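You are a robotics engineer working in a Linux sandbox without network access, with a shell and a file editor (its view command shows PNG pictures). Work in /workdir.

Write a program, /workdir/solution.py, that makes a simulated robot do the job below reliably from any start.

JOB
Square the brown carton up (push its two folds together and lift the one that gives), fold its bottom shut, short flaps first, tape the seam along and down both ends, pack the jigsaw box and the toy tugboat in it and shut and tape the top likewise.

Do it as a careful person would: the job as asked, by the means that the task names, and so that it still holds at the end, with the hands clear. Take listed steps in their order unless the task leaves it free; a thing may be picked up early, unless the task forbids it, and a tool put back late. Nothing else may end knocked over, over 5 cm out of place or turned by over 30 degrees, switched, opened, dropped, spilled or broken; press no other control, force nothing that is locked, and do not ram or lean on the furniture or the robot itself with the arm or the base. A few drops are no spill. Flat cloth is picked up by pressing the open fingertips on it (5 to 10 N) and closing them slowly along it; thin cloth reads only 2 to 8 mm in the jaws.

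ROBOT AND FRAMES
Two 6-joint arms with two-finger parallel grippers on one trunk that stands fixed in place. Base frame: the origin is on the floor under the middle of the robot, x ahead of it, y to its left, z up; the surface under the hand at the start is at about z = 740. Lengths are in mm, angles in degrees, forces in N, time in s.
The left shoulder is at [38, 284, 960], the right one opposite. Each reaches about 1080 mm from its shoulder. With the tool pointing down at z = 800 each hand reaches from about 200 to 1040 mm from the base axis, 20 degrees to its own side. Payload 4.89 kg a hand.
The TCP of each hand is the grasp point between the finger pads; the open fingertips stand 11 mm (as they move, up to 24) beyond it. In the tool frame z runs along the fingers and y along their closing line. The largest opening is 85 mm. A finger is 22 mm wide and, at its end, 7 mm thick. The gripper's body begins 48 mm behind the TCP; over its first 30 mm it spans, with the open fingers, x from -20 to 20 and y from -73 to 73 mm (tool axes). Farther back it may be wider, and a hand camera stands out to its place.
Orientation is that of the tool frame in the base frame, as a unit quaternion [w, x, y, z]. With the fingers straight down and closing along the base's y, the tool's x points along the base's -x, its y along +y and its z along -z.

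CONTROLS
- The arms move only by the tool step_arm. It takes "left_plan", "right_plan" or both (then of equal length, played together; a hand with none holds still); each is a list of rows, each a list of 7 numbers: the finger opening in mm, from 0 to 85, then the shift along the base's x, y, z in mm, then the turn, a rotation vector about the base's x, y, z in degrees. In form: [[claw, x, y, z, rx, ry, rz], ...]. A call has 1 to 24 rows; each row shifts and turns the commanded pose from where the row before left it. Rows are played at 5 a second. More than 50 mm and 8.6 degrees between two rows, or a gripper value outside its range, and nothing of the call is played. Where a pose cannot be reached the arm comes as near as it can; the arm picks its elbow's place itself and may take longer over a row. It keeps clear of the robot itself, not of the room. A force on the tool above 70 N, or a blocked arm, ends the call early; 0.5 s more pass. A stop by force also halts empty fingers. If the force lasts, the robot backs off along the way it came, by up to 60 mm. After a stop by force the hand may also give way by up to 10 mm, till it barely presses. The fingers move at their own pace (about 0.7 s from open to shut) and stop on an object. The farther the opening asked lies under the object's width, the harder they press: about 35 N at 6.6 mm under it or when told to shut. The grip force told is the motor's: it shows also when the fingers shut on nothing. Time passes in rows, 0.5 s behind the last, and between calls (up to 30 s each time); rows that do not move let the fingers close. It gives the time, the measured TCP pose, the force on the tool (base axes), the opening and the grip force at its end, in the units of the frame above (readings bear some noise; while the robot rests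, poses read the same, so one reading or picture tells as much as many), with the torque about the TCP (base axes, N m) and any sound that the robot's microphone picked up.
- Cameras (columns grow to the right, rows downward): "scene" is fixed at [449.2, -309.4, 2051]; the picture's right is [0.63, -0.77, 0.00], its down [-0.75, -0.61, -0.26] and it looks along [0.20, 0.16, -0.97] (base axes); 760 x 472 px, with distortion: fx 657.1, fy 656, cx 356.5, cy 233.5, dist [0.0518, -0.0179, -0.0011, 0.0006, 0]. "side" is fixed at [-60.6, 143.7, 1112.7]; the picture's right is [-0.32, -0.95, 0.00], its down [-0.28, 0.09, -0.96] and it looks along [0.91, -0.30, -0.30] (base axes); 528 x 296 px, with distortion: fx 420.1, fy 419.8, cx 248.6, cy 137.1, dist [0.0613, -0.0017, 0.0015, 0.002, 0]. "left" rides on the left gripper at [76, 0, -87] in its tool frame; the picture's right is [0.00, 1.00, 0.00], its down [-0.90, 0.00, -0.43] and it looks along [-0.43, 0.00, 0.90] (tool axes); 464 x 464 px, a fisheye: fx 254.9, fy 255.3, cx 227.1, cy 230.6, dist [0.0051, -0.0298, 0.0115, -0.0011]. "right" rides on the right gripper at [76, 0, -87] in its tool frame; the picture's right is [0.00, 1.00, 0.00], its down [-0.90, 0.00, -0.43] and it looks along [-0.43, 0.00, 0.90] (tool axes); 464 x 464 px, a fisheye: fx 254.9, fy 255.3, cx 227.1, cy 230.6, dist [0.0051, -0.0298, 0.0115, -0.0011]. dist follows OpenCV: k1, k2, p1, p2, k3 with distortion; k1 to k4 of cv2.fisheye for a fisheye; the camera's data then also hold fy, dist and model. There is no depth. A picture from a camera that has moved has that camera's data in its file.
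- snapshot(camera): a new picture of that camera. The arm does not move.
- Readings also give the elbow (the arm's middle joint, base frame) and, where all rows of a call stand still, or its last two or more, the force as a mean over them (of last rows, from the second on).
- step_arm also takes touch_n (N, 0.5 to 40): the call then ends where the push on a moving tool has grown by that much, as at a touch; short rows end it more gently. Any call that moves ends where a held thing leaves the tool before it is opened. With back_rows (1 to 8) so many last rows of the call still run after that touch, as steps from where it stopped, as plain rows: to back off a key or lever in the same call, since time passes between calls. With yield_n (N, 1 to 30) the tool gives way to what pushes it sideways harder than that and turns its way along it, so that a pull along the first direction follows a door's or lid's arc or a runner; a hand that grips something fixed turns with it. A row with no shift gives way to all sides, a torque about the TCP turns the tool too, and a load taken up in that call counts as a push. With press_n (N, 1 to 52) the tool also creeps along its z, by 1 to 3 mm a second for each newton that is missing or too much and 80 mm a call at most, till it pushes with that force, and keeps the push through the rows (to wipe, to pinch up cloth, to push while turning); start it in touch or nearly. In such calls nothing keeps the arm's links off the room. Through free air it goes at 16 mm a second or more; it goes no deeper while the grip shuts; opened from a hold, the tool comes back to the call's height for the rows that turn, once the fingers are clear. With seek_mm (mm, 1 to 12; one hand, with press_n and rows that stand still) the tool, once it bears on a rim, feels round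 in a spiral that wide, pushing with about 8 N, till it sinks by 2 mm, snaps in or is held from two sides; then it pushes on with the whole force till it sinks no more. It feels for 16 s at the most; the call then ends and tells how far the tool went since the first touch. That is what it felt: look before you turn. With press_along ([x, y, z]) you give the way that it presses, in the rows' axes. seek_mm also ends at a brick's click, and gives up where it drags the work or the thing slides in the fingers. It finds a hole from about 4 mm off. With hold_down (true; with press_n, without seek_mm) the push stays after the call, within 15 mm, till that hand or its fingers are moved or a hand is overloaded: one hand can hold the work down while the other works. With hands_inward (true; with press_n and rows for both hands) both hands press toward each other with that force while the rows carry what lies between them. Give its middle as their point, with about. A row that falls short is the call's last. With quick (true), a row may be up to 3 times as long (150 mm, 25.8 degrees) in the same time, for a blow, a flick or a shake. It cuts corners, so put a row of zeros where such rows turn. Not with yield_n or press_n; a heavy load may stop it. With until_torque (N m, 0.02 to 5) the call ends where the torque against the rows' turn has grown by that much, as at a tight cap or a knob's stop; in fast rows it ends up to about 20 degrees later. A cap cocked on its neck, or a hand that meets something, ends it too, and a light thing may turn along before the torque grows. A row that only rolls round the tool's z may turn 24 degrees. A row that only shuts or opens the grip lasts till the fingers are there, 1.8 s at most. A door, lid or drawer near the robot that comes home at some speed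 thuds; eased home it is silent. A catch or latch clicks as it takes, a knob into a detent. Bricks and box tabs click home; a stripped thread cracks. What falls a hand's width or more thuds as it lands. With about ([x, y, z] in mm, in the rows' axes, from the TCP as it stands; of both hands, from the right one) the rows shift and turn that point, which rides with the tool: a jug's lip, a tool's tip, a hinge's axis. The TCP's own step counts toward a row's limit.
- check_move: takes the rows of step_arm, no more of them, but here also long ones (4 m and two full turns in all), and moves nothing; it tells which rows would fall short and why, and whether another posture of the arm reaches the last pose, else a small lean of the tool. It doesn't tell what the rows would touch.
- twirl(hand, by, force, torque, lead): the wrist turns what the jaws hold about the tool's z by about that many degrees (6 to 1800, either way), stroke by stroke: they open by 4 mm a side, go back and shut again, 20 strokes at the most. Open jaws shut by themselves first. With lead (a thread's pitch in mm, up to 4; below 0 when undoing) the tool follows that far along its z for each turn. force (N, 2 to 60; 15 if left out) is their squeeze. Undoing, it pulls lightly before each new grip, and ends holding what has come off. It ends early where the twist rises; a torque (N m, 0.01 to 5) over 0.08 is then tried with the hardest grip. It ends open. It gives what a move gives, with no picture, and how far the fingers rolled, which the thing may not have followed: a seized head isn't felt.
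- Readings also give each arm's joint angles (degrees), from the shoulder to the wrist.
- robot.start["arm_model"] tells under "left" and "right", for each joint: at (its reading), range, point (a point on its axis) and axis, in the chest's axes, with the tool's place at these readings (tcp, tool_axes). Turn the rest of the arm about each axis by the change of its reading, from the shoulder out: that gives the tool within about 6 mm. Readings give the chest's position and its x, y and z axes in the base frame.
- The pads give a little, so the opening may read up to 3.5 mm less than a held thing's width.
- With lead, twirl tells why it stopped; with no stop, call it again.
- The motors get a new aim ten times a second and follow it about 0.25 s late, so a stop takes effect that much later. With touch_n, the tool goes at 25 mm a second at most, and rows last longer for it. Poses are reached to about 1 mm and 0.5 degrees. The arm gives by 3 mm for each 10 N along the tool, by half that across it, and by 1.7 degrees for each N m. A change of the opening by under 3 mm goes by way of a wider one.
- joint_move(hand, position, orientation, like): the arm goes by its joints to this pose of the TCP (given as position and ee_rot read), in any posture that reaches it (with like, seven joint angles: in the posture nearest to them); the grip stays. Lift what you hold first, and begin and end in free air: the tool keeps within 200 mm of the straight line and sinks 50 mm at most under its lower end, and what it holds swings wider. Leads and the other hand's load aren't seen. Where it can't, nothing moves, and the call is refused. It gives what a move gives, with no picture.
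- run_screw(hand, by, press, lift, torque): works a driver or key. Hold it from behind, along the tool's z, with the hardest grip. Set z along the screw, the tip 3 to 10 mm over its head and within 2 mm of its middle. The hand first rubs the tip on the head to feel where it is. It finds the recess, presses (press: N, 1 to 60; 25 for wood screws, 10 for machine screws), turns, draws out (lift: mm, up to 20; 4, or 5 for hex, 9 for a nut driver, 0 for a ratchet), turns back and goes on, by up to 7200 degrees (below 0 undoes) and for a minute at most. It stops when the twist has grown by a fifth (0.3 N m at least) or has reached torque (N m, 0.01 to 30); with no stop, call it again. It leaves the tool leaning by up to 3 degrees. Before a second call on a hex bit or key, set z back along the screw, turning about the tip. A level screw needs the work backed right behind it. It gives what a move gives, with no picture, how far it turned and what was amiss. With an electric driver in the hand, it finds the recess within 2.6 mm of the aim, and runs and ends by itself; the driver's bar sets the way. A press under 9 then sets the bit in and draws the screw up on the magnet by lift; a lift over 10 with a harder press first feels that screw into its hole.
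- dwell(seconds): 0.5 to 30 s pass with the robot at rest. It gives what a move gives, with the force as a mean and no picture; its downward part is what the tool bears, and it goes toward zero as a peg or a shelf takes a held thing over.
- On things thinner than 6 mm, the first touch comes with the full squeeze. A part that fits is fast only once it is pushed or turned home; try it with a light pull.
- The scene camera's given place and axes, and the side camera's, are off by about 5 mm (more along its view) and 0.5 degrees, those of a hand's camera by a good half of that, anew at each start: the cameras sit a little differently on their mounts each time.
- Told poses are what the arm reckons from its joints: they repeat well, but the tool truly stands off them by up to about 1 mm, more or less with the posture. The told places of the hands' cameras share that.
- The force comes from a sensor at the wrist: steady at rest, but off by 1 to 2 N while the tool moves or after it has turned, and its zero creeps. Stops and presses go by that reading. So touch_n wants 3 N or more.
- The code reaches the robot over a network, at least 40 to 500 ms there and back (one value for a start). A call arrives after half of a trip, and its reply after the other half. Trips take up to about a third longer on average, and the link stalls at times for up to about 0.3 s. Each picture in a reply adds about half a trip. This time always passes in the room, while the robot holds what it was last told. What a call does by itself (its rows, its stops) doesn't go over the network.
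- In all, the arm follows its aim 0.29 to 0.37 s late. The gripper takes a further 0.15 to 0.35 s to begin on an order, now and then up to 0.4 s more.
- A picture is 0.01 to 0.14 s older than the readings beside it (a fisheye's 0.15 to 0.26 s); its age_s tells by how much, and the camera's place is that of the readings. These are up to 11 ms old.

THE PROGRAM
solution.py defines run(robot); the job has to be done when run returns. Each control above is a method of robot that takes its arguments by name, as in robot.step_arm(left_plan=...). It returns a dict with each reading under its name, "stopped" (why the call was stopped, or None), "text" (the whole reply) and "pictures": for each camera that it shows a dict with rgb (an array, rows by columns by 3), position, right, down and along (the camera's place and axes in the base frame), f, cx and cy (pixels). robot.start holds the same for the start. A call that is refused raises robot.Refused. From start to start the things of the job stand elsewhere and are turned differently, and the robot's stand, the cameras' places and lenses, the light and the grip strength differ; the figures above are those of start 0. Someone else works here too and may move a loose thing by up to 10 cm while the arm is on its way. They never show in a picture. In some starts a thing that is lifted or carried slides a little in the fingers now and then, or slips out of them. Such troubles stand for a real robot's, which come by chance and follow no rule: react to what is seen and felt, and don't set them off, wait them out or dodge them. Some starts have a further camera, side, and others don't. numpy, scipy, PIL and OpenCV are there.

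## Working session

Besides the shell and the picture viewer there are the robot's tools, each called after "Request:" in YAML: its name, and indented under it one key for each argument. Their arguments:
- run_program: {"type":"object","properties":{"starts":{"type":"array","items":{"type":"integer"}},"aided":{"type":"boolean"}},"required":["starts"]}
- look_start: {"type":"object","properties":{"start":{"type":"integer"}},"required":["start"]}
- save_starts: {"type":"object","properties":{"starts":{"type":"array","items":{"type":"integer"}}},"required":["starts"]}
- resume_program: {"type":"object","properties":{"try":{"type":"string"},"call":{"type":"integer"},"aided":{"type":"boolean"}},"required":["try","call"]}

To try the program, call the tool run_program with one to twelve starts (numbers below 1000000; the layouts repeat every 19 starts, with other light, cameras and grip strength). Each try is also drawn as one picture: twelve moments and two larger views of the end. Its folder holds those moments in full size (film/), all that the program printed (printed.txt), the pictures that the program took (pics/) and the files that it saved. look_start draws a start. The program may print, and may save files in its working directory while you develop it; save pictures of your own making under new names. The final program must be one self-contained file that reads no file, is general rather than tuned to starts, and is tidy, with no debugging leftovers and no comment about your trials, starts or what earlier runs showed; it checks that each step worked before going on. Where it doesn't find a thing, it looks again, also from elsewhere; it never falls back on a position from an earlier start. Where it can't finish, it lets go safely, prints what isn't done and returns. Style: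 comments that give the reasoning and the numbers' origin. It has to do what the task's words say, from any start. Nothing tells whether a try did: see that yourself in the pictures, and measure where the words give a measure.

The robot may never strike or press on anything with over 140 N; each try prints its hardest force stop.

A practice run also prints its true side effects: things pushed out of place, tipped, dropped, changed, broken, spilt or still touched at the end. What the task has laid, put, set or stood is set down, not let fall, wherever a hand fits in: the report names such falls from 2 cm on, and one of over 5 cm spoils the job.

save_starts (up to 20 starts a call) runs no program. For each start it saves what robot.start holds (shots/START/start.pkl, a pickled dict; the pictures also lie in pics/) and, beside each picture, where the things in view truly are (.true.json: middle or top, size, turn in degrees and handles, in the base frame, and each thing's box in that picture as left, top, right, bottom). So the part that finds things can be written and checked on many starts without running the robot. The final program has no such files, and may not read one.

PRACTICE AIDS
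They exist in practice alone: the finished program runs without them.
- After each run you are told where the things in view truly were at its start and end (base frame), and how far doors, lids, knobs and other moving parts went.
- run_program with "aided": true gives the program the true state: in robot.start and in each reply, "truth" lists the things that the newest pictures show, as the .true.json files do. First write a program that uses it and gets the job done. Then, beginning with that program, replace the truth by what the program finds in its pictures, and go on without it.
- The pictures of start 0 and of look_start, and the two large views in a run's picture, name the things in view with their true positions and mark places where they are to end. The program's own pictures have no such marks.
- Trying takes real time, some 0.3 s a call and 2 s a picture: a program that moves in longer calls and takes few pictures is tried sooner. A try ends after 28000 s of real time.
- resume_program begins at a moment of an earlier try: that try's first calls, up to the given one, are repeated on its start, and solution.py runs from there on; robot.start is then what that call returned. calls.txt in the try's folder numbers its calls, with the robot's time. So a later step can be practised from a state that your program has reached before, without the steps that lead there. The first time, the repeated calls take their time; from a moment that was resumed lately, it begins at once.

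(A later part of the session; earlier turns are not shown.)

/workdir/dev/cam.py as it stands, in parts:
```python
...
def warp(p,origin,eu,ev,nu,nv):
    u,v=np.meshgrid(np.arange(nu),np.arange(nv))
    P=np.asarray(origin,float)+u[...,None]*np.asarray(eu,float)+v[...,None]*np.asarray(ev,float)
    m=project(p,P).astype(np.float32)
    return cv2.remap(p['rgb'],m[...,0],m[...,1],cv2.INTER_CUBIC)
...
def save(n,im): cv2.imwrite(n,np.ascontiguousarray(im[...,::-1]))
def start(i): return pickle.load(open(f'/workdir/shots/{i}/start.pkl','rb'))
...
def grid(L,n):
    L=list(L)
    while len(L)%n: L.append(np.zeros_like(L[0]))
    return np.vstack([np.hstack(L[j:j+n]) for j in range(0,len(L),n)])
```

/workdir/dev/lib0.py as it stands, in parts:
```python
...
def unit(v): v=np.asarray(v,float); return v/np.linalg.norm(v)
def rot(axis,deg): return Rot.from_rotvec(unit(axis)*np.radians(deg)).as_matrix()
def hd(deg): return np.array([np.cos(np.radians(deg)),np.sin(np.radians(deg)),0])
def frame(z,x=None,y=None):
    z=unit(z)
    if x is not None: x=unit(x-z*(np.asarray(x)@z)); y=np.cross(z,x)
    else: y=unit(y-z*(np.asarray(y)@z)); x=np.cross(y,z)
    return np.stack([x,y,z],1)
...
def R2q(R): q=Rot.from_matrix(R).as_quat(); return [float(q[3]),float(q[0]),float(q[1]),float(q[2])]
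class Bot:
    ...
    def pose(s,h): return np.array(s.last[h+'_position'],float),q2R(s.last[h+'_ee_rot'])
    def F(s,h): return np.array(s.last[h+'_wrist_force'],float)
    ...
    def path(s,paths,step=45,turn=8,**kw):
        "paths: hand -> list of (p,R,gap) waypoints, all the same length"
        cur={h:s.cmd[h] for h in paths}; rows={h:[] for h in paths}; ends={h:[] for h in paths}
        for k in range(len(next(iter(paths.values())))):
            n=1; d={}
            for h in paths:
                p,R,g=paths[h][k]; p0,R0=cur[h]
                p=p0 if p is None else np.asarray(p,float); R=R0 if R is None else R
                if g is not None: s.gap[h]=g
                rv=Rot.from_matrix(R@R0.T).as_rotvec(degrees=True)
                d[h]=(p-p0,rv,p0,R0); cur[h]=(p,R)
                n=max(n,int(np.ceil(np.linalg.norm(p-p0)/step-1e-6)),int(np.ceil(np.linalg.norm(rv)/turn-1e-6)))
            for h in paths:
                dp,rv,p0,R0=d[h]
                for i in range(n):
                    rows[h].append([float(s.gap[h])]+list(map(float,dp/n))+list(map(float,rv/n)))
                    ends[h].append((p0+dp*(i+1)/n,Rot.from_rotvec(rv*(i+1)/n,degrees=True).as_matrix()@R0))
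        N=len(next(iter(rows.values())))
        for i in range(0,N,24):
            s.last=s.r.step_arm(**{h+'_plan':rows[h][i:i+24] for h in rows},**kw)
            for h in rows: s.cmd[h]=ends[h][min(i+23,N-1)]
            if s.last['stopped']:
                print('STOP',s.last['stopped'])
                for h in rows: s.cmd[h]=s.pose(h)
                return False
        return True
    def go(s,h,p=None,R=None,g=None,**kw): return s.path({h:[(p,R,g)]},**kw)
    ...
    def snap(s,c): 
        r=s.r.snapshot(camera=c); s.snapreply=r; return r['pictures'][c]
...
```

```bash
cd /workdir/runs/003_start2; ls . pics | tr '\n' ' '; echo; cut -c1-700 printed.txt | head -70; cat calls.txt | cut -c1-200; cd /workdir/dev; python3 -c "
from cam import *
import glob
L=[cv2.imread(f)[...,::-1] for f in sorted(glob.glob('../runs/003_start2/pics/*right.png'))[1:]]
save('../pics/a.png',grid([cv2.resize(l[40:400,40:424],None,fx=1.4,fy=1.4,interpolation=cv2.INTER_CUBIC) for l in L],3))"
```

```text
.: calls.txt film film.png pics printed.txt solution.py  pics: 000_left.json 000_left.png 000_right.json 000_right.png 000_scene.json 000_scene.png 000_side.json 000_side.png 002_right.json 002_right.png 004_right.json 004_right.png 006_right.json 006_right.png 009_right.json 009_right.png 011_right.json 011_right.png 
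['stopped', 'text', 't', 'left_position', 'left_ee_rot', 'left_wrist_force', 'left_wrist_torque', 'left_finger_gap', 'left_grasp_force', 'left_joint angles', 'left_elbow', 'right_position', 'right_ee_rot', 'right_wrist_force', 'right_wrist_torque', 'right_finger_gap', 'right_grasp_force', 'right_joint angles', 'right_elbow', 'chest position', 'chest axes', 'truth', 'pictures', 'arm_model']
['Refused', 'start']
0 t 2.0 stop None
    left [541.3, 147.5, 980.3] F [-0.1, -0.1, 0.2] T [0.0, -0.02, 0.0] gap 85.1 0.0 q [15.5, 10.4, 0.0, 103.0, 113.4, 90.0, 15.5]
    right [900.2, -469.2, 900.1] F [-0.8, 1.0, 0.1] T [-0.11, -0.08, 0.01] gap 85.1 0.1 q [-12.5, 54.2, 0.0, 45.5, 99.6, 90.1, -42.4]
t: 2.0
left_position: [541.3, 147.5, 980.3]
left_ee_rot: [0.0, 0.0, 1.0, 0.0]
left_wrist_force: [-0.1, -0.1, 0.2]
left_wrist_torque: [0.0, -0.02, 0.0]
left_finger_gap: 85.1
left_grasp_force: 0.0
left_joint angles: [15.5, 10.4, 0.0, 103.0, 113.4, 90.0, 15.5]
left_elbow: [131.9, 393.0, 1377.8]
right_position: [900.2, -469.2, 900.1]
right_ee_rot: [-0.001, -0.259, 0.966, 0.0]
right_wrist_force: [-0.8, 1.0, 0.1]
right_wrist_torque: [-0.11, -0.08, 0.01]
right_finger_gap: 85.1
right_grasp_force: 0.1
right_joint angles: [-12.5, 54.2, 0.0, 45.5, 99.6, 90.1, -42.4]
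right_elbow: [397.9, -488.1, 1208.0]
right joints allow a turn about the tool's z of: [210.0, -130.0]
chest position: [0.2, 0.1, 959.9]
chest axes: [[1.0, 0.0001, -0.0001], [-0.0001, 1.0, 0.0], [0.0001, 0.0, 1.0]] [] 1.7246663570404053
1 t 3.7 stop None
    left [541.0, 147.6, 980.4] F [0.0, 0.3, 0.3] T [-0.05, 0.01, 0.0] gap 85.1 0.1 q [15.5, 10.4, 0.0, 103.0, 113.4, 90.0, 15.5]
    right [975.3, -385.1, 853.3] F [-0.8, 2.3, 0.5] T [-0.24, -0.06, 0.03] gap 85.1 0.0 q [-6.3, 79.9, 0.0, 1.2, 81.2, 89.9, -60.5]
 [] 1.5863556861877441
2 t 4.9 stop None
    left [541.0, 147.7, 980.4] F [0.0, 0.7, 0.2] T [-0.11, 0.01, -0.02] gap 85.1 0.1 q [15.5, 10.4, 0.0, 103.0, 113.3, 90.0, 15.5]
    right [975.9, -381.6, 853.3] F [-0.5, 2.1, 0.0] T [-0.21, -0.03, 0.02] gap 85.1 0.0 q [-6.0, 80.0, 0.0, 1.1, 81.3, 89.8, -60.2]
 [] 1.1784887313842773
3 t 8.2 stop None
    left [541.0, 147.8, 980.4] F [0.1, 0.4, 0.6] T [-0.05, 0.01, -0.01] gap 85.1 0.2 q [15.5, 10.4, 0.0, 103.0, 113.3, 90.0, 15.5]
    right [911.7, -359.8, 853.3] F [0.5, -1.6, 0.0] T [0.13, 0.03, 0.08] gap 85.1 0.0 q [-1.2, 50.5, 0.0, 70.4, 144.5, 103.2, 31.8]
 [] 3.3166143894195557
4 t 9.7 stop None
    left [541.1, 147.7, 980.4] F [-0.1, 0.0, 0.5] T [0.0, 0.0, -0.01] gap 85.1 0.0 q [15.5, 10.4, 0.0, 103.0, 113.3, 90.0, 15.5]
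    right [901.6, -321.0, 823.5] F [0.2, -0.6, 0.1] T [-0.03, -0.01, 0.1] gap 85.1 0.0 q [5.1, 56.7, 0.0, 79.7, 180.4, 117.1, 29.6]
 [] 1.376570224761963
taken dict_keys(['stopped', 'text', 'taken', 'truth', 'pictures'])
{'stopped': None, 'text': 'right hand would fall short: row 1 (row 1: joint 3 at its end (1 is at the shoulder); short by 107.0 mm and 0.0 degrees; no clear posture reaches the last pose from here)', 'right hand would fall short': 'row 1 (row 1: joint 3 at its end (1 is at the shoulder); short by 107.0 mm and 0.0 degrees; no clear posture reaches the last pose from here)', 'truth': [{'name': 'brown carton', 'centre': [639.0, -128.0, 742.0], 'size': [220.0, 111.0, 4.0], 'yaw': -29.0, 'tilt': 0, 'foot_top_z': [740.0, 743.0]}, {'name': 'jigsaw box', 'centre': [569.0, 128.0, 760.0], 'size': [130.0, 55.0, 40.0], 'yaw': -85.0, 'tilt': 0, 'foot_top_z': [740.0, 780.0]}, {'name': 'brown carton inside
1 2.0 s step_arm
2 2.1 s snapshot
3 3.7 s step_arm
4 3.8 s snapshot
5 4.9 s step_arm
6 5.0 s snapshot
7 8.2 s step_arm
8 8.3 s snapshot
9 9.7 s step_arm
10 9.8 s snapshot
11 10.0 s check_move
```

View /workdir/pics/a.png

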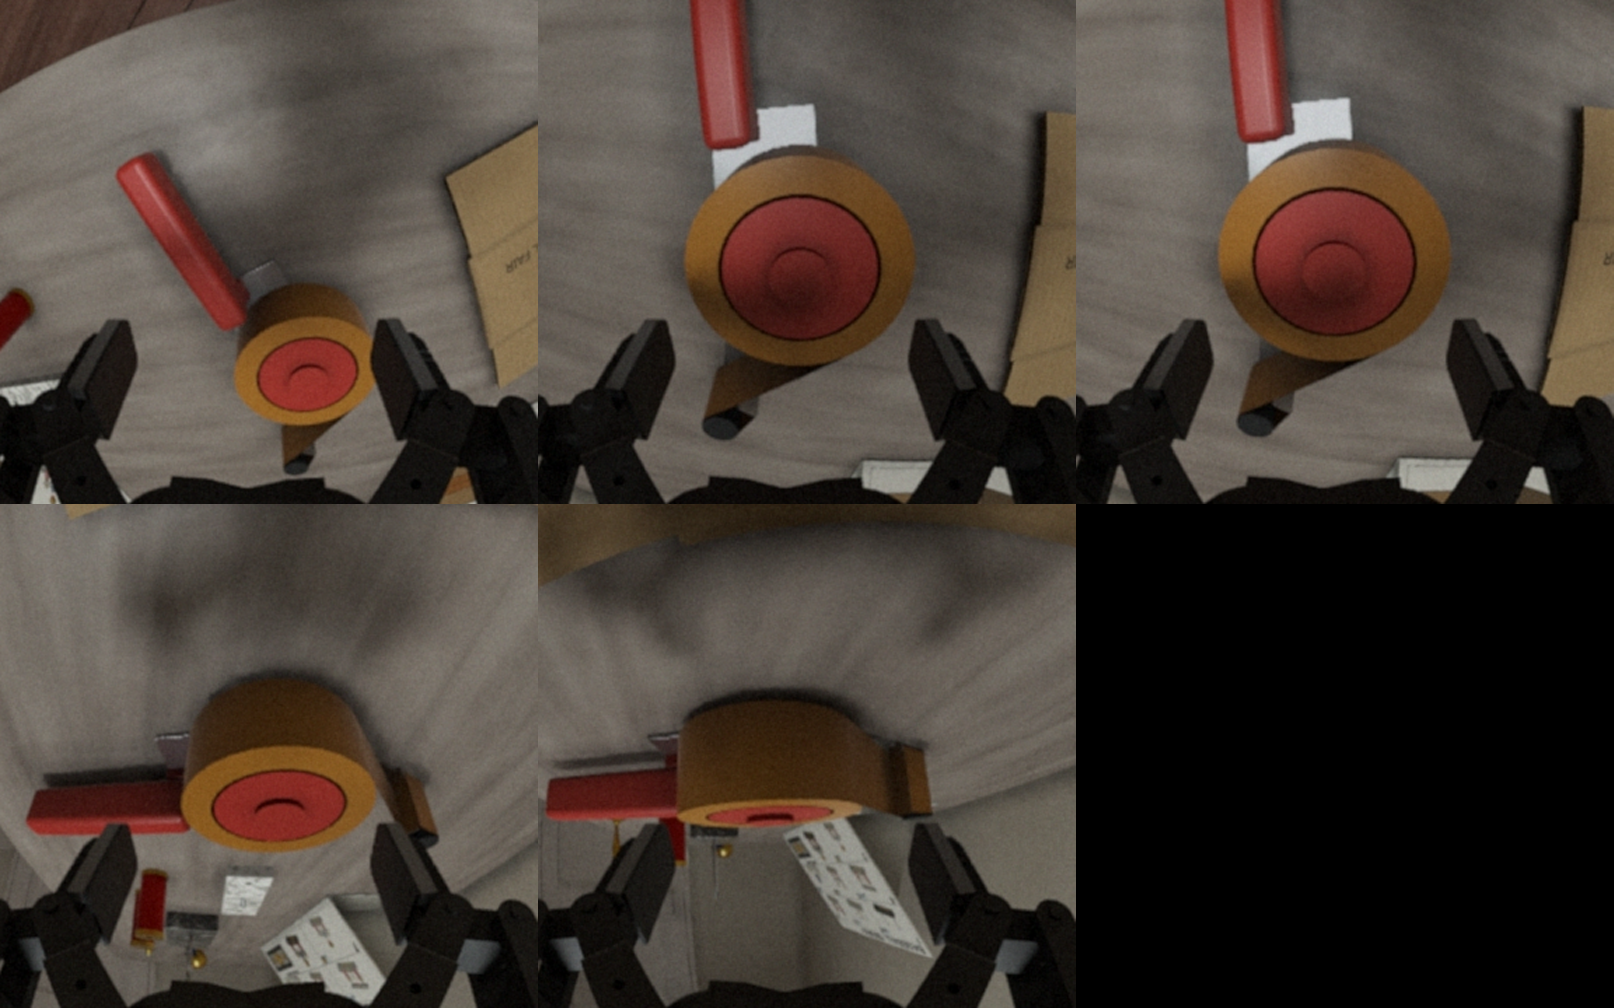

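```bash
cd /workdir/dev; cat > gunpos.py <<'EOF'
from cam import *
out={}
for i in range(19):
    p=start(i)['pictures']['scene']; z=795
    im=warp(p,[1400,400,z],[0,-2,0],[-2,0,0],600,400)
    f=cv2.GaussianBlur(im,(0,0),1).astype(float); r,g,b=f[...,0],f[...,1],f[...,2]
    m=((r>1.9*g)&(r>1.9*b)&(r>60)&(g<1.5*b)).astype(np.uint8)
    m=cv2.morphologyEx(m,cv2.MORPH_OPEN,np.ones((3,3)))
    n,l,st,c=cv2.connectedComponentsWithStats(m)
    res=[]
    for k in range(1,n):
        if st[k,4]>250:
            pts=np.argwhere(l==k); P=np.stack([1400-2.*pts[:,0],400-2.*pts[:,1]],1).astype(np.float32)
            (cx,cy),(w,h),a=cv2.minAreaRect(P)
            if w<h: w,h,a=h,w,a+90
            if (abs(w-h)<12 and h>55) or w>95: res.append((round(cx),round(cy),round(w),round(h),round(a),'dR',round(np.hypot(cx-60,cy+420)),'dL',round(np.hypot(cx-60,cy-420))))
    print(i,res)
EOF
python3 gunpos.py; python3 -c "
from cam import *
import pprint
m=start(0)['arm_model']
from scipy.spatial.transform import Rotation as R
np.set_printoptions(precision=3,suppress=True)
for h in m:
    a=m[h]; P=np.array(a['point']);A=np.array(a['axis']);q=np.array(a['at'])
    T=np.eye(4);pts=[];ax=[]
    for k in range(7):
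        pts.append((T@np.r_[P[k],1])[:3]); ax.append(T[:3,:3]@A[k])
        if k==2: continue
        M=np.eye(4); M[:3,:3]=R.from_rotvec(A[k]/np.linalg.norm(A[k])*np.radians(-q[k])).as_matrix(); M[:3,3]=P[k]-M[:3,:3]@P[k]; T=T@M
    print(h);print(np.c_[np.array(pts).round(1),np.array(ax).round(2)]);print((T@np.r_[a['tcp'],1]).round(1)); print((T[:3,:3]@np.array(a['tool_axes']).T).round(2))
"
```

```text
0 [(1016, -387, 70, 68, 90, 'dR', 957, 'dL', 1251), (963, -501, 126, 30, 58, 'dR', 907, 'dL', 1290)]
1 [(1023, -369, 66, 66, 90, 'dR', 964, 'dL', 1245), (958, -475, 125, 35, 54, 'dR', 899, 'dL', 1267)]
2 [(970, -379, 70, 68, 90, 'dR', 911, 'dL', 1211)]
3 [(1135, -329, 66, 66, 90, 'dR', 1079, 'dL', 1310), (1025, -403, 134, 32, 27, 'dR', 965, 'dL', 1268)]
4 [(1073, -279, 66, 66, 90, 'dR', 1023, 'dL', 1231), (1005, -383, 127, 40, 54, 'dR', 946, 'dL', 1240)]
5 [(920, -237, 68, 66, 180, 'dR', 879, 'dL', 1082)]
6 [(1038, -203, 68, 66, 180, 'dR', 1002, 'dL', 1160)]
7 [(991, -320, 70, 68, 180, 'dR', 936, 'dL', 1189), (944, -431, 129, 29, 59, 'dR', 884, 'dL', 1227)]
8 [(883, -575, 70, 70, 90, 'dR', 837, 'dL', 1291)]
9 [(1000, -208, 68, 68, 90, 'dR', 964, 'dL', 1130), (912, -301, 129, 35, 42, 'dR', 860, 'dL', 1116)]
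10 [(1191, -268, 68, 66, 90, 'dR', 1141, 'dL', 1324), (1111, -371, 133, 23, 42, 'dR', 1052, 'dL', 1316)]
11 [(1018, -424, 68, 68, 90, 'dR', 958, 'dL', 1277), (954, -530, 127, 33, 53, 'dR', 901, 'dL', 1305)]
12 [(979, -380, 72, 70, 90, 'dR', 920, 'dL', 1218), (942, -500, 129, 34, 67, 'dR', 886, 'dL', 1275)]
13 [(990, -344, 121, 26, 28, 'dR', 933, 'dL', 1204)]
14 [(1036, -192, 68, 68, 90, 'dR', 1002, 'dL', 1152), (939, -276, 129, 29, 34, 'dR', 891, 'dL', 1121)]
15 [(961, -279, 66, 66, 90, 'dR', 912, 'dL', 1140)]
16 [(1150, -7, 128, 39, 111, 'dR', 1166, 'dL', 1171), (1098, 108, 68, 68, 90, 'dR', 1165, 'dL', 1084)]
17 [(957, -255, 66, 66, 90, 'dR', 912, 'dL', 1123)]
18 [(1124, -258, 68, 68, 90, 'dR', 1076, 'dL', 1262), (1032, -350, 130, 35, 40, 'dR', 974, 'dL', 1239)]
left
[[ 60.  420.    0.    0.    0.   -1. ]
 [ 60.  282.    0.   -0.    1.    0. ]
 [ 60.  282.    0.    0.    0.    0. ]
 [ 60.  413.  425.   -0.    1.    0. ]
 [ 59.9 413.1 817.    0.   -1.    0. ]
 [ 59.9 286.  817.    1.    0.    0. ]
 [159.8 186.  817.   -0.    1.   -0. ]]
[159.8  43.9 817.1   1. ]
[[-1.  0.  0.]
 [-0. -0. -1.]
 [-0. -1.  0.]]
right
[[  60. -420.    0.    0.    0.    1.]
 [  60. -282.    0.    0.    1.    0.]
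 [  60. -282.    0.    0.    0.    0.]
 [  60. -413.  425.    0.    1.    0.]
 [  60. -413.  817.   -0.   -1.    0.]
 [  60. -286.  817.   -1.    0.   -0.]
 [ 160. -186.  817.    0.    1.   -0.]]
[160. -44. 817.   1.]
[[-1. -0.  0.]
 [ 0.  0.  1.]
 [-0.  1. -0.]]
```

```bash
cd /workdir/dev; cat >> lib0.py <<'EOF'

LIM=np.array([[-170,170],[-95,112],[0,0],[2,164],[-66,273],[-170,170],[-175,175]],float)
def fk(h,q):
    s=1 if h=='right' else -1
    b=np.array([60,-420*s,960.]); R=rot(Z,s*q[0]); y=R[:,1]; n=s*y
    sh=b+138*n; R=R@rot([0,1,0],q[1]); el=b+7*n+425*R[:,2]; R=R@rot([0,1,0],q[3]); w1=el+392*R[:,2]
    R=R@rot([0,1,0],-q[4]); w2=w1+127*n; W=w2+100*R[:,0]; R=R@rot([1,0,0],-s*q[5]); R=R@rot([0,1,0],q[6]*s*(1))
    T=R@np.array([[-1,0,0],[0,0,s],[0,s,0.]])
    return W+242*T[:,2],T,dict(b=b,sh=sh,el=el,w1=w1,w2=w2,W=W,n=n)
def ik(h,p,R,flip=1):
    s=1 if h=='right' else -1
    b=np.array([60,-420*s,960.]); zt=R[:,2]; W=p-242*zt; d=W-b; r=np.hypot(d[0],d[1])
    if r<140: return None
    a1=np.arctan2(d[1],d[0])-s*np.arcsin(134/r)
    x=np.array([np.cos(a1),np.sin(a1),0]); y=np.array([-x[1],x[0],0]); n=s*y
    c=np.clip(zt@n,-1,1); q6=flip*np.degrees(np.arccos(c))
    a=np.cross(zt,y)*flip; 
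    if np.linalg.norm(a)<1e-6: return None
    a=unit(a); phi=np.degrees(np.arctan2(-a[2],a@x))
    w=d-100*a; X,Zz=w@x,w[2]; c4=(X*X+Zz*Zz-425**2-392**2)/(2*425*392)
    if abs(c4)>1: return None
    q4=np.arccos(c4); q2=np.degrees(np.arctan2(X,Zz)-np.arctan2(392*np.sin(q4),425+392*np.cos(q4))); q4=np.degrees(q4)
    q5=(q2+q4-phi+76)%360-76
    q=np.array([s*np.degrees(a1),q2,0,q4,q5,q6,0])
    T=fk(h,q)[1]; q[6]=np.degrees(np.arctan2(R[:,0]@T[:,1],R[:,0]@T[:,0]))
    return q
LOG=open('log.txt','a') if __name__!='lib0' else None
def log(*a): print(*a,file=LOG,flush=True)
def r0(v): return np.round(np.asarray(v,float)).astype(int).tolist()
def r1(v): return np.round(np.asarray(v,float),1).tolist()
def tru(L): return {o['name']:o for o in L.get('truth',[])}
def state(L):
    T=tru(L); s=''
    c=T.get('brown carton')
    if c: s+=f"C{r0(c['centre'])} y{c['yaw']:.0f} t{c['tilt']:.0f} "
    for n in sorted(T):
        if 'now' in T[n] and 'carton' in n: s+=''.join(w[0] if w not in('back',) else 'K' for w in n.split()[2:])[:-1 if 'flap' in n else None]+f"={T[n]['now']:.0f} "
    for n in T:
        if 'tape' in n and 'gun' not in n: s+=str({k:v for k,v in T[n].items() if k!='box'})
    return s
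def st(B,tag='',hands=('left','right')):
    L=B.last
    log(tag,f"t={L['t']}",*[f"{h[0].upper()}{r0(L[h+'_position'])} F{r1(L[h+'_wrist_force'])} g{L[h+'_finger_gap']:.0f}" for h in hands],state(L),('STOP '+str(L['stopped'])) if L['stopped'] else '', *[f'{k}:{L[k]}' for k in L if 'sound' in k or 'hear' in k])
EOF
python3 -c "
from lib0 import *
np.set_printoptions(precision=1,suppress=True)
for h,q,p in [('right',[5.1, 56.7, 0.0, 79.7, 180.4, 117.1, 29.6],[901.6, -321.0, 823.5]),('right',[-12.5, 54.2, 0.0, 45.5, 99.6, 90.1, -42.4],[900.2, -469.2, 900.1]),('left',[15.5, 10.4, 0.0, 103.0, 113.4, 90.0, 15.5],[541.3, 147.5, 980.3])]:
    P,R,_=fk(h,q); print(P,p,np.round(R2q(R),3).tolist(),ik(h,P,R))
print(np.round(R2q(frame(hd(-31)*1.2-Z,x=hd(149))),3).tolist())
"
```

```text
[ 901.7 -321.   824. ] [901.6, -321.0, 823.5] [0.412, 0.277, 0.862, -0.099] [  5.1  56.7   0.   79.7 180.4 117.1  29.6]
[ 899.9 -469.4  900.4] [900.2, -469.2, 900.1] [-0.001, -0.258, 0.966, -0.0] [-12.5  54.2   0.   45.5  99.6  90.1 -42.4]
[541.2 147.5 980.3] [541.3, 147.5, 980.3] [0.0, 0.267, 0.964, -0.0] [ 15.5  10.4   0.  103.  113.4  90.   15.5]
[0.409, 0.242, 0.873, -0.113]
```

```bash
cd /workdir/dev; python3 - <<'EOF'
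s=open('lib0.py').read()
s=s.replace("R=R@rot([0,1,0],q[6]*s*(1))","R=R@rot([0,1,0],q[6])").replace("q[6]=np.degrees(np.arctan2(R[:,0]@T","q[6]=s*np.degrees(np.arctan2(R[:,0]@T").replace("print('STOP',s.last['stopped'])","log('STOP',s.last['stopped'])")
open('lib0.py','w').write(s)
EOF
cat > e2.py <<'EOF'
def run(robot):
    B=Bot(robot); T=tru(robot.start); c=T['brown carton']; C=np.array(c['centre']); C[2]=740
    u=hd(c['yaw']); v=hd(c['yaw']+90)
    def tool(lean,camside):   # lean: direction the wrist leans to, as a vector of length tan
        return frame(-Z-lean,x=camside)
    RL=tool(-u*np.tan(np.radians(35)),-u); RR=tool(u*np.tan(np.radians(10)),-u)
    # tip corner points in the tool frame
    def at(R,pt,off): return pt-R@np.array(off,float)
    oL=[-11,0,17]; oR=[11,0,17]
    pL=C-u*122+Z*1.5; pR=C+u*275+Z*1.5
    log(ik('left',at(RL,pL,oL),RL).round(), ik('right',at(RR,pR,oR),RR).round())
    B.path({'left':[(at(RL,pL,oL)+Z*60,RL,60)],'right':[(at(RR,pR,oR)+Z*60,RR,60)]}); st(B,'above')
    for h,R,p,o in(('left',RL,pL,oL),('right',RR,pR,oR)):
        B.go(h,at(R,p,o)+Z*12); B.go(h,at(R,p,o)-Z*10,touch_n=4,step=3); st(B,'touch',[h]); 
        B.go(h,B.pose(h)[0]+Z*1.5); st(B,'up',[h])
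    B.snap('scene');B.snap('side')
    B.go('left',B.cmd['left'][0]+u*10); st(B,'l in')
    B.go('right',B.cmd['right'][0]-u*30,touch_n=8,step=3); st(B,'r in')
    B.snap('scene');B.snap('side');B.snap('left');B.snap('right')
    p0=B.cmd['right'][0].copy()
    for a in (5,10,20,30,45):
        d=150*(u*(np.cos(np.radians(a))-1)+Z*(np.sin(np.radians(a))-.03))
        B.go('right',p0+d-u*1,step=10); st(B,f'a{a}')
    B.snap('scene');B.snap('side')
EOF
cat lib0.py e2.py > ../solution.py
```

```text
(no output)
```

Request:
run_program:
  starts: [2]
  aided: true

```text
start 2: the program ran to its end; ended at 22 s after 22 calls; force stops 0; side effects: toy carton right is still touched; toy carton left is still touched; picture: runs/004_start2/film.png
truly, at the start (base frame, mm): brown carton middle [639.0, -128.0, 742.0], turned -29.0 degrees; jigsaw box middle [569.0, 128.0, 760.0], turned -85.0 degrees; brown carton inside top [615.0, -171.0, 818.0], turned -29.0 degrees; toy tugboat middle [438.0, 15.0, 763.0], turned 132.0 degrees; brown carton back bottom flap middle [724.0, -283.0, 751.0], turned to 0.0 degrees (shut 90.0, open 0.0); brown carton left top flap middle [651.0, -32.0, 748.0], turned to 0.0 degrees (shut 90.0, open 0.0); brown carton front bottom flap middle [593.0, -210.0, 742.0], turned to 0.0 degrees (shut 90.0, open 0.0); brown carton back wall middle [770.0, -200.0, 751.0], turned to 178.0 degrees (shut 90.0, open 0.0); brown carton front top flap middle [684.0, -46.0, 742.0], turned to 0.0 degrees (shut 90.0, open 0.0); brown carton left bottom flap middle [564.0, -190.0, 748.0], turned to 0.0 degrees (shut 90.0, open 0.0); brown carton left wall middle [608.0, -111.0, 748.0], turned to 2.0 degrees (shut 90.0, open 0.0);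 red tape gun middle [961.0, -420.0, 769.0], turned 59.0 degrees; brown carton back top flap middle [815.0, -118.0, 751.0], turned to 0.0 degrees (shut 90.0, open 0.0)
truly, at the end (base frame, mm): brown carton middle [603.0, -110.0, 774.0], turned -29.0 degrees; jigsaw box middle [569.0, 128.0, 760.0], turned -85.0 degrees; brown carton inside top [559.0, -142.0, 847.0], turned -29.0 degrees; toy tugboat middle [438.0, 15.0, 763.0], turned 132.0 degrees; brown carton left wall middle [572.0, -93.0, 770.0], turned to 2.0 degrees (shut 90.0, open 0.0); brown carton left top flap middle [616.0, -14.0, 770.0], turned to 0.0 degrees (shut 90.0, open 0.0); brown carton left bottom flap middle [528.0, -171.0, 770.0], turned to 0.0 degrees (shut 90.0, open 0.0); brown carton back wall middle [726.0, -178.0, 827.0], turned to 178.0 degrees (shut 90.0, open 0.0); brown carton front top flap middle [648.0, -28.0, 774.0], turned to 0.0 degrees (shut 90.0, open 0.0); brown carton front bottom flap middle [557.0, -192.0, 774.0], turned to -0.0 degrees (shut 90.0, open 0.0); brown carton back top flap middle [771.0, -96.0, 827.0], turned to 0.0 degrees (shut 90.0, open 0.0); brown carton back bottom flap middle [680.0, -260.0, 827.0], turned to 0.0 degrees (shut 90.0, open 0.0); red tape gun middle [961.0, -420.0, 769.0], turned 59.0 degrees; leaflet middle [986.0, 53.0, 873.0], turned -48.0 degrees
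truly, parts that move: brown carton back bottom flap turns from 90 (shut) to 0 (open) degrees: 0 at the start, 0 to 0 on the way, 0 at the end; brown carton left top flap turns from 90 (shut) to 0 (open) degrees: 0 at the start, 0 to 0 on the way, 0 at the end; brown carton front bottom flap turns from 90 (shut) to 0 (open) degrees: 0 at the start, 0 to 0 on the way, -0 at the end; brown carton back wall turns from 90 (shut) to 0 (open) degrees: 178 at the start, 178 to 178 on the way, 178 at the end; brown carton front top flap turns from 90 (shut) to 0 (open) degrees: 0 at the start, 0 to 0 on the way, 0 at the end; brown carton left bottom flap turns from 90 (shut) to 0 (open) degrees: 0 at the start, 0 to 0 on the way, 0 at the end; brown carton left wall turns from 90 (shut) to 0 (open) degrees: 2 at the start, 2 to 2 on the way, 2 at the end; brown carton back top flap turns from 90 (shut) to 0 (open) degrees: 0 at the start, 0 to 0 on the way, 0 at the end
```

```bash
cd /workdir/dev; cat > v.py <<'EOF'
#!/usr/bin/env python3
"usage: v.py [run] specs... ; spec = camera[:index or slice][@x0,y0,x1,y1]; writes pics/a.png"
import sys,glob,os,cv2,numpy as np
a=sys.argv[1:]; runs=sorted(glob.glob('/workdir/runs/*')); run=runs[-1]; H=330; W=1400
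if a and a[0].isdigit(): run=glob.glob(f'/workdir/runs/{int(a[0]):03d}_*')[0]; a=a[1:]
L=[]
for s in a:
    if s.startswith('H='): H=int(s[2:]); continue
    crop=None
    if '@' in s: s,c=s.split('@'); crop=list(map(int,c.split(',')))
    cam,_,ix=s.partition(':')
    fs=sorted(glob.glob(f'{run}/film/*')) if cam=='film' else (sorted(glob.glob(f'{run}/{cam[1:]}*.png')) if cam[0]=='/' else [f for f in sorted(glob.glob(f'{run}/pics/*_{cam}.png')) if '/000_' not in f])
    if ix: fs=eval(f'fs[{ix}]') if ':' in ix else [fs[int(i)] for i in ix.split(',')]
    for f in fs:
        im=cv2.imread(f)
        if crop: im=im[crop[1]:crop[3],crop[0]:crop[2]]
        k=H/im.shape[0]; im=cv2.resize(im,(int(im.shape[1]*k),H),interpolation=cv2.INTER_CUBIC if k>1 else cv2.INTER_AREA)
        if cam in('left','right') and im.mean()<90: im=(255*(im/255.)**.75).astype(np.uint8)
        cv2.putText(im,os.path.basename(f)[:-4],(3,14),0,.45,(0,255,255),1); L.append(im)
rows=[[]]
for im in L:
    if rows[-1] and sum(i.shape[1] for i in rows[-1])+im.shape[1]>W: rows.append([])
    rows[-1].append(im)
if L:
    R=[np.hstack([cv2.copyMakeBorder(i,0,max(j.shape[0] for j in r)-i.shape[0],0,0,0) for i in r]) for r in rows]; w=max(r.shape[1] for r in R)
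    cv2.imwrite('/workdir/pics/a.png',np.vstack([cv2.copyMakeBorder(r,0,0,0,w-r.shape[1],0) for r in R]))
print(run)
EOF
chmod +x v.py; cat > l.sh <<'EOF'
#!/bin/bash
r=$(ls -d /workdir/runs/* | tail -1); [ -n "$1" ] && r=$(ls -d /workdir/runs/$(printf %03d $1)_*); cat $r/log.txt; tail -1 $r/calls.txt
EOF
chmod +x l.sh; ./l.sh; ./v.py side left right; ls ../runs/004*/film
```

```text
[ 36.  45.   0. 115. 195.  94.   6.] [-0. 68.  0. 39. 98. 85. 28.]
above t=2.2 L[516, -59, 808] F[-2.9, 1.4, 1.9] g60 R[892, -267, 816] F[0.6, -1.6, -0.8] g60 C[639, -128, 742] y-29 t0 Kb=0 Kt=0 Kw=178 fb=0 ft=0 lb=0 lt=0 lw=2  
STOP stopped in row 3 (left hand): the force on the tool changed by as much as was asked; the commanded pose now lies on the row's line, as far along as the tool got
touch t=4.5 L[516, -59, 761] F[0.5, 0.0, 0.4] g60 C[639, -128, 742] y-29 t0 Kb=0 Kt=0 Kw=178 fb=0 ft=0 lb=0 lt=0 lw=2  STOP stopped in row 3 (left hand): the force on the tool changed by as much as was asked; the commanded pose now lies on the row's line, as far along as the tool got
up t=5.5 L[516, -59, 762] F[-0.8, -0.6, -0.4] g60 C[639, -128, 742] y-29 t0 Kb=0 Kt=0 Kw=178 fb=0 ft=0 lb=0 lt=0 lw=2  
STOP stopped in row 5 (right hand): the force on the tool changed by as much as was asked; the commanded pose now lies on the row's line, as far along as the tool got
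touch t=8.3 R[892, -268, 761] F[0.2, -0.6, 0.3] g60 C[639, -128, 742] y-29 t0 Kb=0 Kt=0 Kw=178 fb=0 ft=0 lb=0 lt=0 lw=2  STOP stopped in row 5 (right hand): the force on the tool changed by as much as was asked; the commanded pose now lies on the row's line, as far along as the tool got
up t=9.3 R[892, -268, 762] F[0.3, -0.4, -0.3] g60 C[639, -128, 742] y-29 t0 Kb=0 Kt=0 Kw=178 fb=0 ft=0 lb=0 lt=0 lw=2  
l in t=10.6 L[524, -64, 762] F[-1.0, -1.0, -0.8] g60 R[892, -268, 762] F[0.6, -0.3, -0.2] g60 C[639, -128, 742] y-29 t0 Kb=0 Kt=0 Kw=178 fb=0 ft=0 lb=0 lt=0 lw=2  
r in t=13.3 L[524, -64, 762] F[-2.5, 0.6, 2.0] g61 R[866, -254, 762] F[3.5, -1.6, -0.2] g60 C[627, -122, 742] y-29 t0 Kb=0 Kt=0 Kw=178 fb=0 ft=0 lb=0 lt=0 lw=2  
a5 t=15.0 L[523, -63, 763] F[-4.8, 2.0, 1.8] g61 R[866, -254, 772] F[5.8, -2.8, -0.7] g60 C[626, -121, 744] y-29 t1 Kb=0 Kt=0 Kw=178 fb=0 ft=0 lb=0 lt=0 lw=2  
a10 t=16.2 L[522, -63, 763] F[-6.1, 2.5, 1.9] g61 R[864, -253, 784] F[6.8, -3.6, -0.6] g60 C[625, -121, 748] y-29 t3 Kb=0 Kt=0 Kw=178 fb=0 ft=0 lb=0 lt=0 lw=2  
a20 t=18.4 L[522, -63, 764] F[-7.6, 4.1, 4.4] g60 R[860, -251, 811] F[9.1, -4.8, 0.5] g60 C[622, -120, 756] y-29 t8 Kb=0 Kt=0 Kw=178 fb=0 ft=0 lb=0 lt=0 lw=2  
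a30 t=19.8 L[520, -62, 764] F[-13.6, 7.5, 5.8] g61 R[853, -247, 836] F[17.5, -9.2, 3.3] g60 C[619, -118, 764] y-29 t12 Kb=0 Kt=0 Kw=178 fb=0 ft=0 lb=0 lt=0 lw=2  
a45 t=22.1 L[521, -64, 768] F[-11.6, 5.0, 13.3] g65 R[832, -235, 869] F[16.0, -8.7, 4.7] g61 C[603, -110, 774] y-29 t17 Kb=0 Kt=0 Kw=178 fb=-0 ft=0 lb=0 lt=0 lw=2  
22 22.3 s snapshot
/workdir/runs/004_start2
00_0s.png
01_5s.png
02_5s.png
03_9s.png
04_9s.png
05_14s.png
06_14s.png
07_20s.png
08_20s.png
09_22s.png
10_22s.png
11_22s.png
```

View /workdir/pics/a.png

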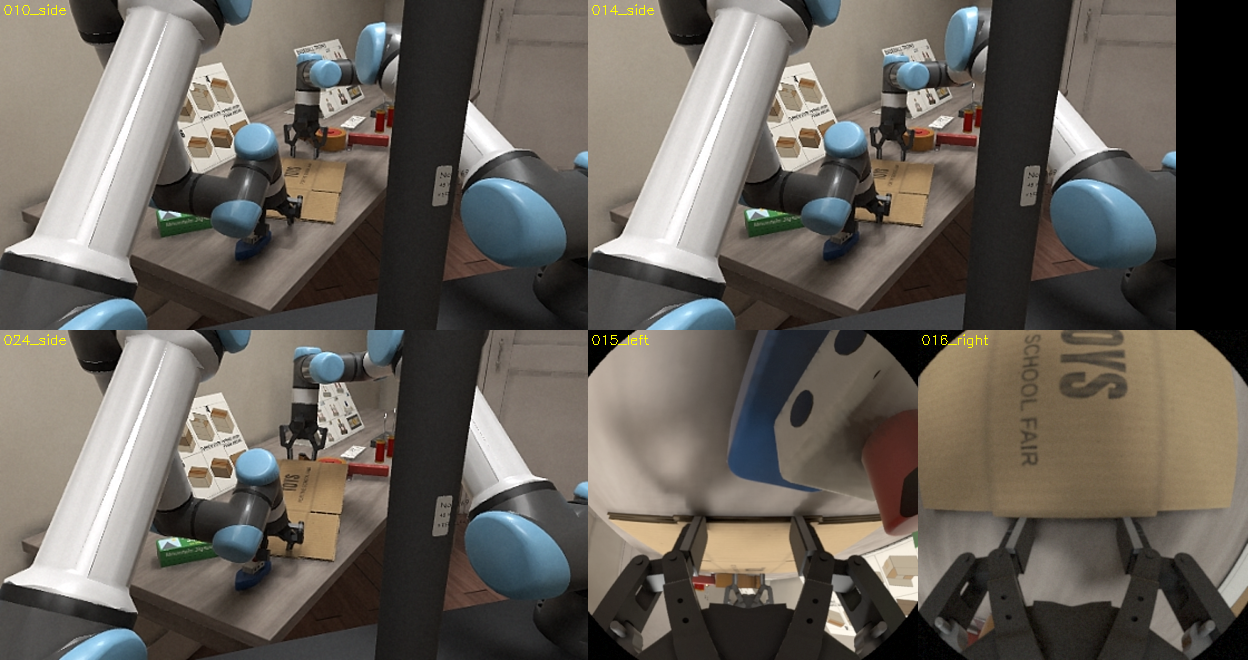

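```bash
cd /workdir/dev; python3 - <<'EOF'
s=open('lib0.py').read()
s=s.replace("log('STOP',s.last['stopped'])","pass").replace("('STOP '+str(L['stopped']))","('STOP '+str(L['stopped'])[:70])")
open('lib0.py','w').write(s)
EOF
cat > e2.py <<'EOF'
def run(robot):
    B=Bot(robot); T=tru(robot.start); c=T['brown carton']; C=np.array(c['centre']); C[2]=740
    u=hd(c['yaw']); v=hd(c['yaw']+90)
    def tool(lean,camside): return frame(-Z-lean,x=camside)
    RL=tool(-u*np.tan(np.radians(0)),-u); RR=tool(u*np.tan(np.radians(0)),-u)
    def at(R,pt,off): return pt-R@np.array(off,float)
    oL=[-11,0,17]; oR=[11,0,17]
    pL=C-u*122+Z*1.5; pR=C+u*275+Z*1.5
    B.path({'left':[(at(RL,pL,oL)+Z*60,RL,60)],'right':[(at(RR,pR,oR)+Z*60,RR,60)]}); st(B,'above')
    for h,R,p,o in(('left',RL,pL,oL),('right',RR,pR,oR)):
        B.go(h,at(R,p,o)+Z*12); B.go(h,at(R,p,o)-Z*10,touch_n=4,step=3); st(B,'touch',[h]); 
        B.go(h,B.pose(h)[0]+Z*1.0)
    B.go('left',B.cmd['left'][0]+u*10); st(B,'l in')
    B.go('right',B.cmd['right'][0]-u*30,touch_n=8,step=3); st(B,'r in')
    for k in range(10):
        B.go('right',B.cmd['right'][0]-u*2); st(B,'push')
        if np.linalg.norm(B.F('right'))>50 or tru(B.last)['brown carton left wall']['now']>4: break
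    B.snap('left');B.snap('right')
    p0=B.cmd['right'][0].copy()
    for a in (4,6,10,20,30,45):
        d=150*(u*(np.cos(np.radians(a))-1)+Z*(np.sin(np.radians(a))-.03))
        B.go('right',p0+d,step=10); st(B,f'a{a}')
    B.snap('scene');B.snap('side')
EOF
cat lib0.py e2.py > ../solution.py
```

```text
(no output)
```

Request:
run_program:
  starts: [2]
  aided: true

```text
start 2: the program ran to its end; ended at 32 s after 29 calls; force stops 1, the hardest at 71 N; side effects: toy carton right is still touched; toy carton left is still touched; picture: runs/005_start2/film.png
truly, at the start (base frame, mm): brown carton middle [639.0, -128.0, 742.0], turned -29.0 degrees; jigsaw box middle [569.0, 128.0, 760.0], turned -85.0 degrees; brown carton inside top [615.0, -171.0, 818.0], turned -29.0 degrees; toy tugboat middle [438.0, 15.0, 763.0], turned 132.0 degrees; brown carton back bottom flap middle [724.0, -283.0, 751.0], turned to 0.0 degrees (shut 90.0, open 0.0); brown carton left top flap middle [651.0, -32.0, 748.0], turned to 0.0 degrees (shut 90.0, open 0.0); brown carton front bottom flap middle [593.0, -210.0, 742.0], turned to 0.0 degrees (shut 90.0, open 0.0); brown carton back wall middle [770.0, -200.0, 751.0], turned to 178.0 degrees (shut 90.0, open 0.0); brown carton front top flap middle [684.0, -46.0, 742.0], turned to 0.0 degrees (shut 90.0, open 0.0); brown carton left bottom flap middle [564.0, -190.0, 748.0], turned to 0.0 degrees (shut 90.0, open 0.0); brown carton left wall middle [608.0, -111.0, 748.0], turned to 2.0 degrees (shut 90.0, open 0.0); red tape gun middle [961.0, -420.0, 769.0], turned 59.0 degrees; brown carton back top flap middle [815.0, -118.0, 751.0], turned to 0.0 degrees (shut 90.0, open 0.0)
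truly, at the end (base frame, mm): brown carton middle [615.0, -116.0, 777.0], turned -29.0 degrees; jigsaw box middle [569.0, 128.0, 760.0], turned -85.0 degrees; brown carton inside top [569.0, -148.0, 850.0], turned -29.0 degrees; toy tugboat middle [438.0, 15.0, 763.0], turned 132.0 degrees; brown carton left wall middle [584.0, -99.0, 772.0], turned to 2.0 degrees (shut 90.0, open 0.0); brown carton left bottom flap middle [540.0, -178.0, 772.0], turned to 0.0 degrees (shut 90.0, open 0.0); brown carton left top flap middle [628.0, -21.0, 772.0], turned to 0.0 degrees (shut 90.0, open 0.0); brown carton back wall middle [737.0, -184.0, 834.0], turned to 178.0 degrees (shut 90.0, open 0.0); brown carton front bottom flap middle [569.0, -198.0, 777.0], turned to 0.0 degrees (shut 90.0, open 0.0); brown carton front top flap middle [661.0, -34.0, 777.0], turned to 0.0 degrees (shut 90.0, open 0.0); brown carton back bottom flap middle [691.0, -266.0, 834.0], turned to 0.0 degrees (shut 90.0, open 0.0); brown carton back top flap middle [782.0, -102.0, 834.0], turned to 0.0 degrees (shut 90.0, open 0.0); red tape gun middle [961.0, -420.0, 769.0], turned 59.0 degrees; leaflet middle [986.0, 53.0, 873.0], turned -48.0 degrees
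truly, parts that move: brown carton back bottom flap turns from 90 (shut) to 0 (open) degrees: 0 at the start, 0 to 0 on the way, 0 at the end; brown carton left top flap turns from 90 (shut) to 0 (open) degrees: 0 at the start, 0 to 0 on the way, 0 at the end; brown carton front bottom flap turns from 90 (shut) to 0 (open) degrees: 0 at the start, 0 to 0 on the way, 0 at the end; brown carton back wall turns from 90 (shut) to 0 (open) degrees: 178 at the start, 178 to 178 on the way, 178 at the end; brown carton front top flap turns from 90 (shut) to 0 (open) degrees: 0 at the start, 0 to 0 on the way, 0 at the end; brown carton left bottom flap turns from 90 (shut) to 0 (open) degrees: 0 at the start, 0 to 0 on the way, 0 at the end; brown carton left wall turns from 90 (shut) to 0 (open) degrees: 2 at the start, 2 to 2.1 on the way, 2 at the end; brown carton back top flap turns from 90 (shut) to 0 (open) degrees: 0 at the start, 0 to 0 on the way, 0 at the end
```

```bash
cd /workdir/dev; ./l.sh | sed 's/Kb=0 Kt=0 //; s/fb=-*0 ft=0 lb=0 lt=0//'; ./v.py side left right
```

```text
above t=2.2 L[522, -63, 818] F[-0.8, 1.6, 1.7] g60 R[889, -266, 819] F[0.4, -1.5, -0.6] g60 C[639, -128, 742] y-29 t0 Kw=178  lw=2  
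touch t=5.3 L[523, -63, 758] F[-0.5, -0.3, 0.6] g60 C[639, -128, 742] y-29 t0 Kw=178  lw=2  STOP stopped in row 7 (left hand): the force on the tool changed by as much
touch t=9.4 R[890, -266, 760] F[0.3, -0.2, 0.5] g60 C[639, -128, 742] y-29 t0 Kw=178  lw=2  STOP stopped in row 7 (right hand): the force on the tool changed by as muc
l in t=11.4 L[531, -68, 759] F[-0.1, -0.5, -0.4] g60 R[890, -267, 760] F[0.0, 0.1, 0.0] g60 C[639, -128, 742] y-29 t0 Kw=178  lw=2  
r in t=13.8 L[530, -67, 759] F[-1.9, 0.7, -0.8] g60 R[873, -257, 761] F[0.4, -0.7, -0.5] g60 C[635, -126, 742] y-29 t0 Kw=178  lw=2  STOP stopped in row 9 (right hand): the force on the tool changed by as muc
push t=14.8 L[529, -67, 759] F[-3.3, 1.7, 0.0] g60 R[872, -257, 761] F[3.8, -1.8, -0.3] g60 C[635, -126, 742] y-29 t0 Kw=178  lw=2  
push t=15.8 L[528, -67, 759] F[-5.5, 2.9, 0.9] g60 R[871, -257, 761] F[6.0, -2.4, -0.6] g60 C[634, -125, 742] y-29 t0 Kw=178  lw=2  
push t=16.8 L[528, -66, 759] F[-7.9, 4.2, 1.7] g60 R[870, -256, 761] F[8.5, -4.8, -0.7] g60 C[633, -125, 742] y-29 t0 Kw=178  lw=2  
push t=17.8 L[527, -66, 759] F[-10.1, 5.8, 3.5] g60 R[870, -256, 762] F[10.7, -6.1, -0.5] g60 C[632, -125, 742] y-29 t0 Kw=178  lw=2  
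push t=18.7 L[526, -66, 759] F[-12.2, 6.5, 3.3] g60 R[869, -255, 762] F[13.0, -6.9, -0.5] g60 C[632, -124, 742] y-29 t0 Kw=178  lw=2  
push t=19.7 L[525, -66, 759] F[-14.6, 7.7, 4.5] g60 R[868, -256, 762] F[16.1, -8.7, -0.1] g60 C[631, -124, 742] y-29 t0 Kw=178  lw=2  
push t=20.7 L[525, -65, 759] F[-16.3, 8.7, 5.3] g60 R[867, -255, 762] F[18.2, -10.0, -0.3] g60 C[630, -124, 742] y-29 t0 Kw=178  lw=2  
push t=21.7 L[524, -65, 759] F[-18.5, 10.3, 5.4] g60 R[866, -255, 764] F[20.9, -11.0, -0.6] g60 C[629, -123, 742] y-29 t0 Kw=178  lw=2  
push t=22.6 L[523, -64, 759] F[-21.3, 11.5, 6.3] g60 R[865, -255, 764] F[23.1, -12.9, -0.5] g60 C[628, -123, 743] y-29 t0 Kw=178  lw=2  
push t=23.6 L[522, -64, 759] F[-23.5, 13.2, 7.2] g60 R[864, -255, 763] F[26.2, -14.5, -0.2] g60 C[627, -123, 742] y-29 t0 Kw=178  lw=2  
a4 t=25.0 L[522, -64, 759] F[-24.2, 13.0, 7.5] g60 R[864, -254, 770] F[24.1, -13.9, -0.4] g60 C[627, -123, 744] y-29 t1 Kw=178  lw=2  
a6 t=26.0 L[522, -64, 759] F[-25.2, 13.2, 7.5] g61 R[863, -254, 775] F[25.9, -14.2, 0.2] g60 C[627, -123, 746] y-29 t2 Kw=178  lw=2  
a10 t=27.1 L[522, -64, 759] F[-26.2, 13.7, 7.8] g61 R[863, -253, 786] F[27.4, -15.4, 1.3] g60 C[627, -122, 749] y-29 t4 Kw=178  lw=2  
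a20 t=28.5 L[521, -63, 758] F[-27.6, 15.7, 8.1] g61 R[859, -252, 814] F[32.2, -18.2, 5.2] g60 C[625, -122, 757] y-29 t8 Kw=178  lw=2  
a30 t=29.9 L[519, -63, 758] F[-34.2, 19.3, 9.9] g61 R[852, -249, 841] F[40.7, -22.9, 9.4] g60 C[622, -120, 765] y-29 t13 Kw=178  lw=2  
a45 t=31.7 L[514, -60, 759] F[-4.5, 1.6, 1.1] g60 R[838, -240, 880] F[2.2, -1.4, 0.4] g58 C[615, -116, 777] y-29 t19 Kw=178  lw=2  STOP stopped in row 4 (right hand): the force on the tool passed its limit 
29 32.0 s snapshot
/workdir/runs/005_start2
```

```bash
cd /workdir/dev; cat > e2.py <<'EOF'
def run(robot):
    B=Bot(robot)
    for tl,tr,mode in ((9,23,'push'),(0,0,'push'),(9,23,'left'),(9,23,'right')):
        T=tru(B.last); c=T['brown carton']; C=np.array(c['centre']); C[2]=740
        u=hd(c['yaw']); v=hd(c['yaw']+90)
        def tool(lean,camside): return frame(-Z-lean,x=camside)
        RL=tool(-u*np.tan(np.radians(tl)),-u); RR=tool(u*np.tan(np.radians(tr)),-u)
        def at(R,pt,off): return pt-R@np.array(off,float)
        pL=at(RL,C-u*120,[-11,0,18.5]); pR=at(RR,C+u*270,[11,0,18.5])
        pL[2]=740-(RL@[11,0,18.5])[2]; pR[2]=740-(RR@[-11,0,18.5])[2]
        B.path({'left':[(pL+Z*40,RL,60),(pL+Z*8,RL,60)],'right':[(pR+Z*40,RR,60),(pR+Z*8,RR,60)]}); log('=====',tl,tr,mode)
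        for h,p in(('left',pL),('right',pR)):
            B.go(h,p-Z*10,touch_n=4,step=3); log(h,r1(B.pose(h)[0]-p))
        def both(dl,dr): return B.path({'left':[(B.cmd['left'][0]+dl,None,None)],'right':[(B.cmd['right'][0]+dr,None,None)]},step=4)
        both(u*12,-u*12); st(B,'in')
        for k in range(10):
            both(u*3+Z*.5,-u*3-Z*.7); st(B,'push')
            if tru(B.last)['brown carton left wall']['now']>4: B.snap('side'); return
            if np.linalg.norm(B.F('right'))>(50 if mode=='push' else 35): break
        if mode!='push':
            for k in range(3):
                both(Z*6*(mode=='left'),Z*6*(mode=='right')); st(B,'lift')
                if tru(B.last)['brown carton left wall']['now']>4: B.snap('side'); return
            both(-Z*18*(mode=='left'),-Z*18*(mode=='right'))
        else: B.snap('left');B.snap('right')
        both(-u*30+Z*3,u*30+Z*3)
EOF
cat lib0.py e2.py > ../solution.py
```

```text
(no output)
```

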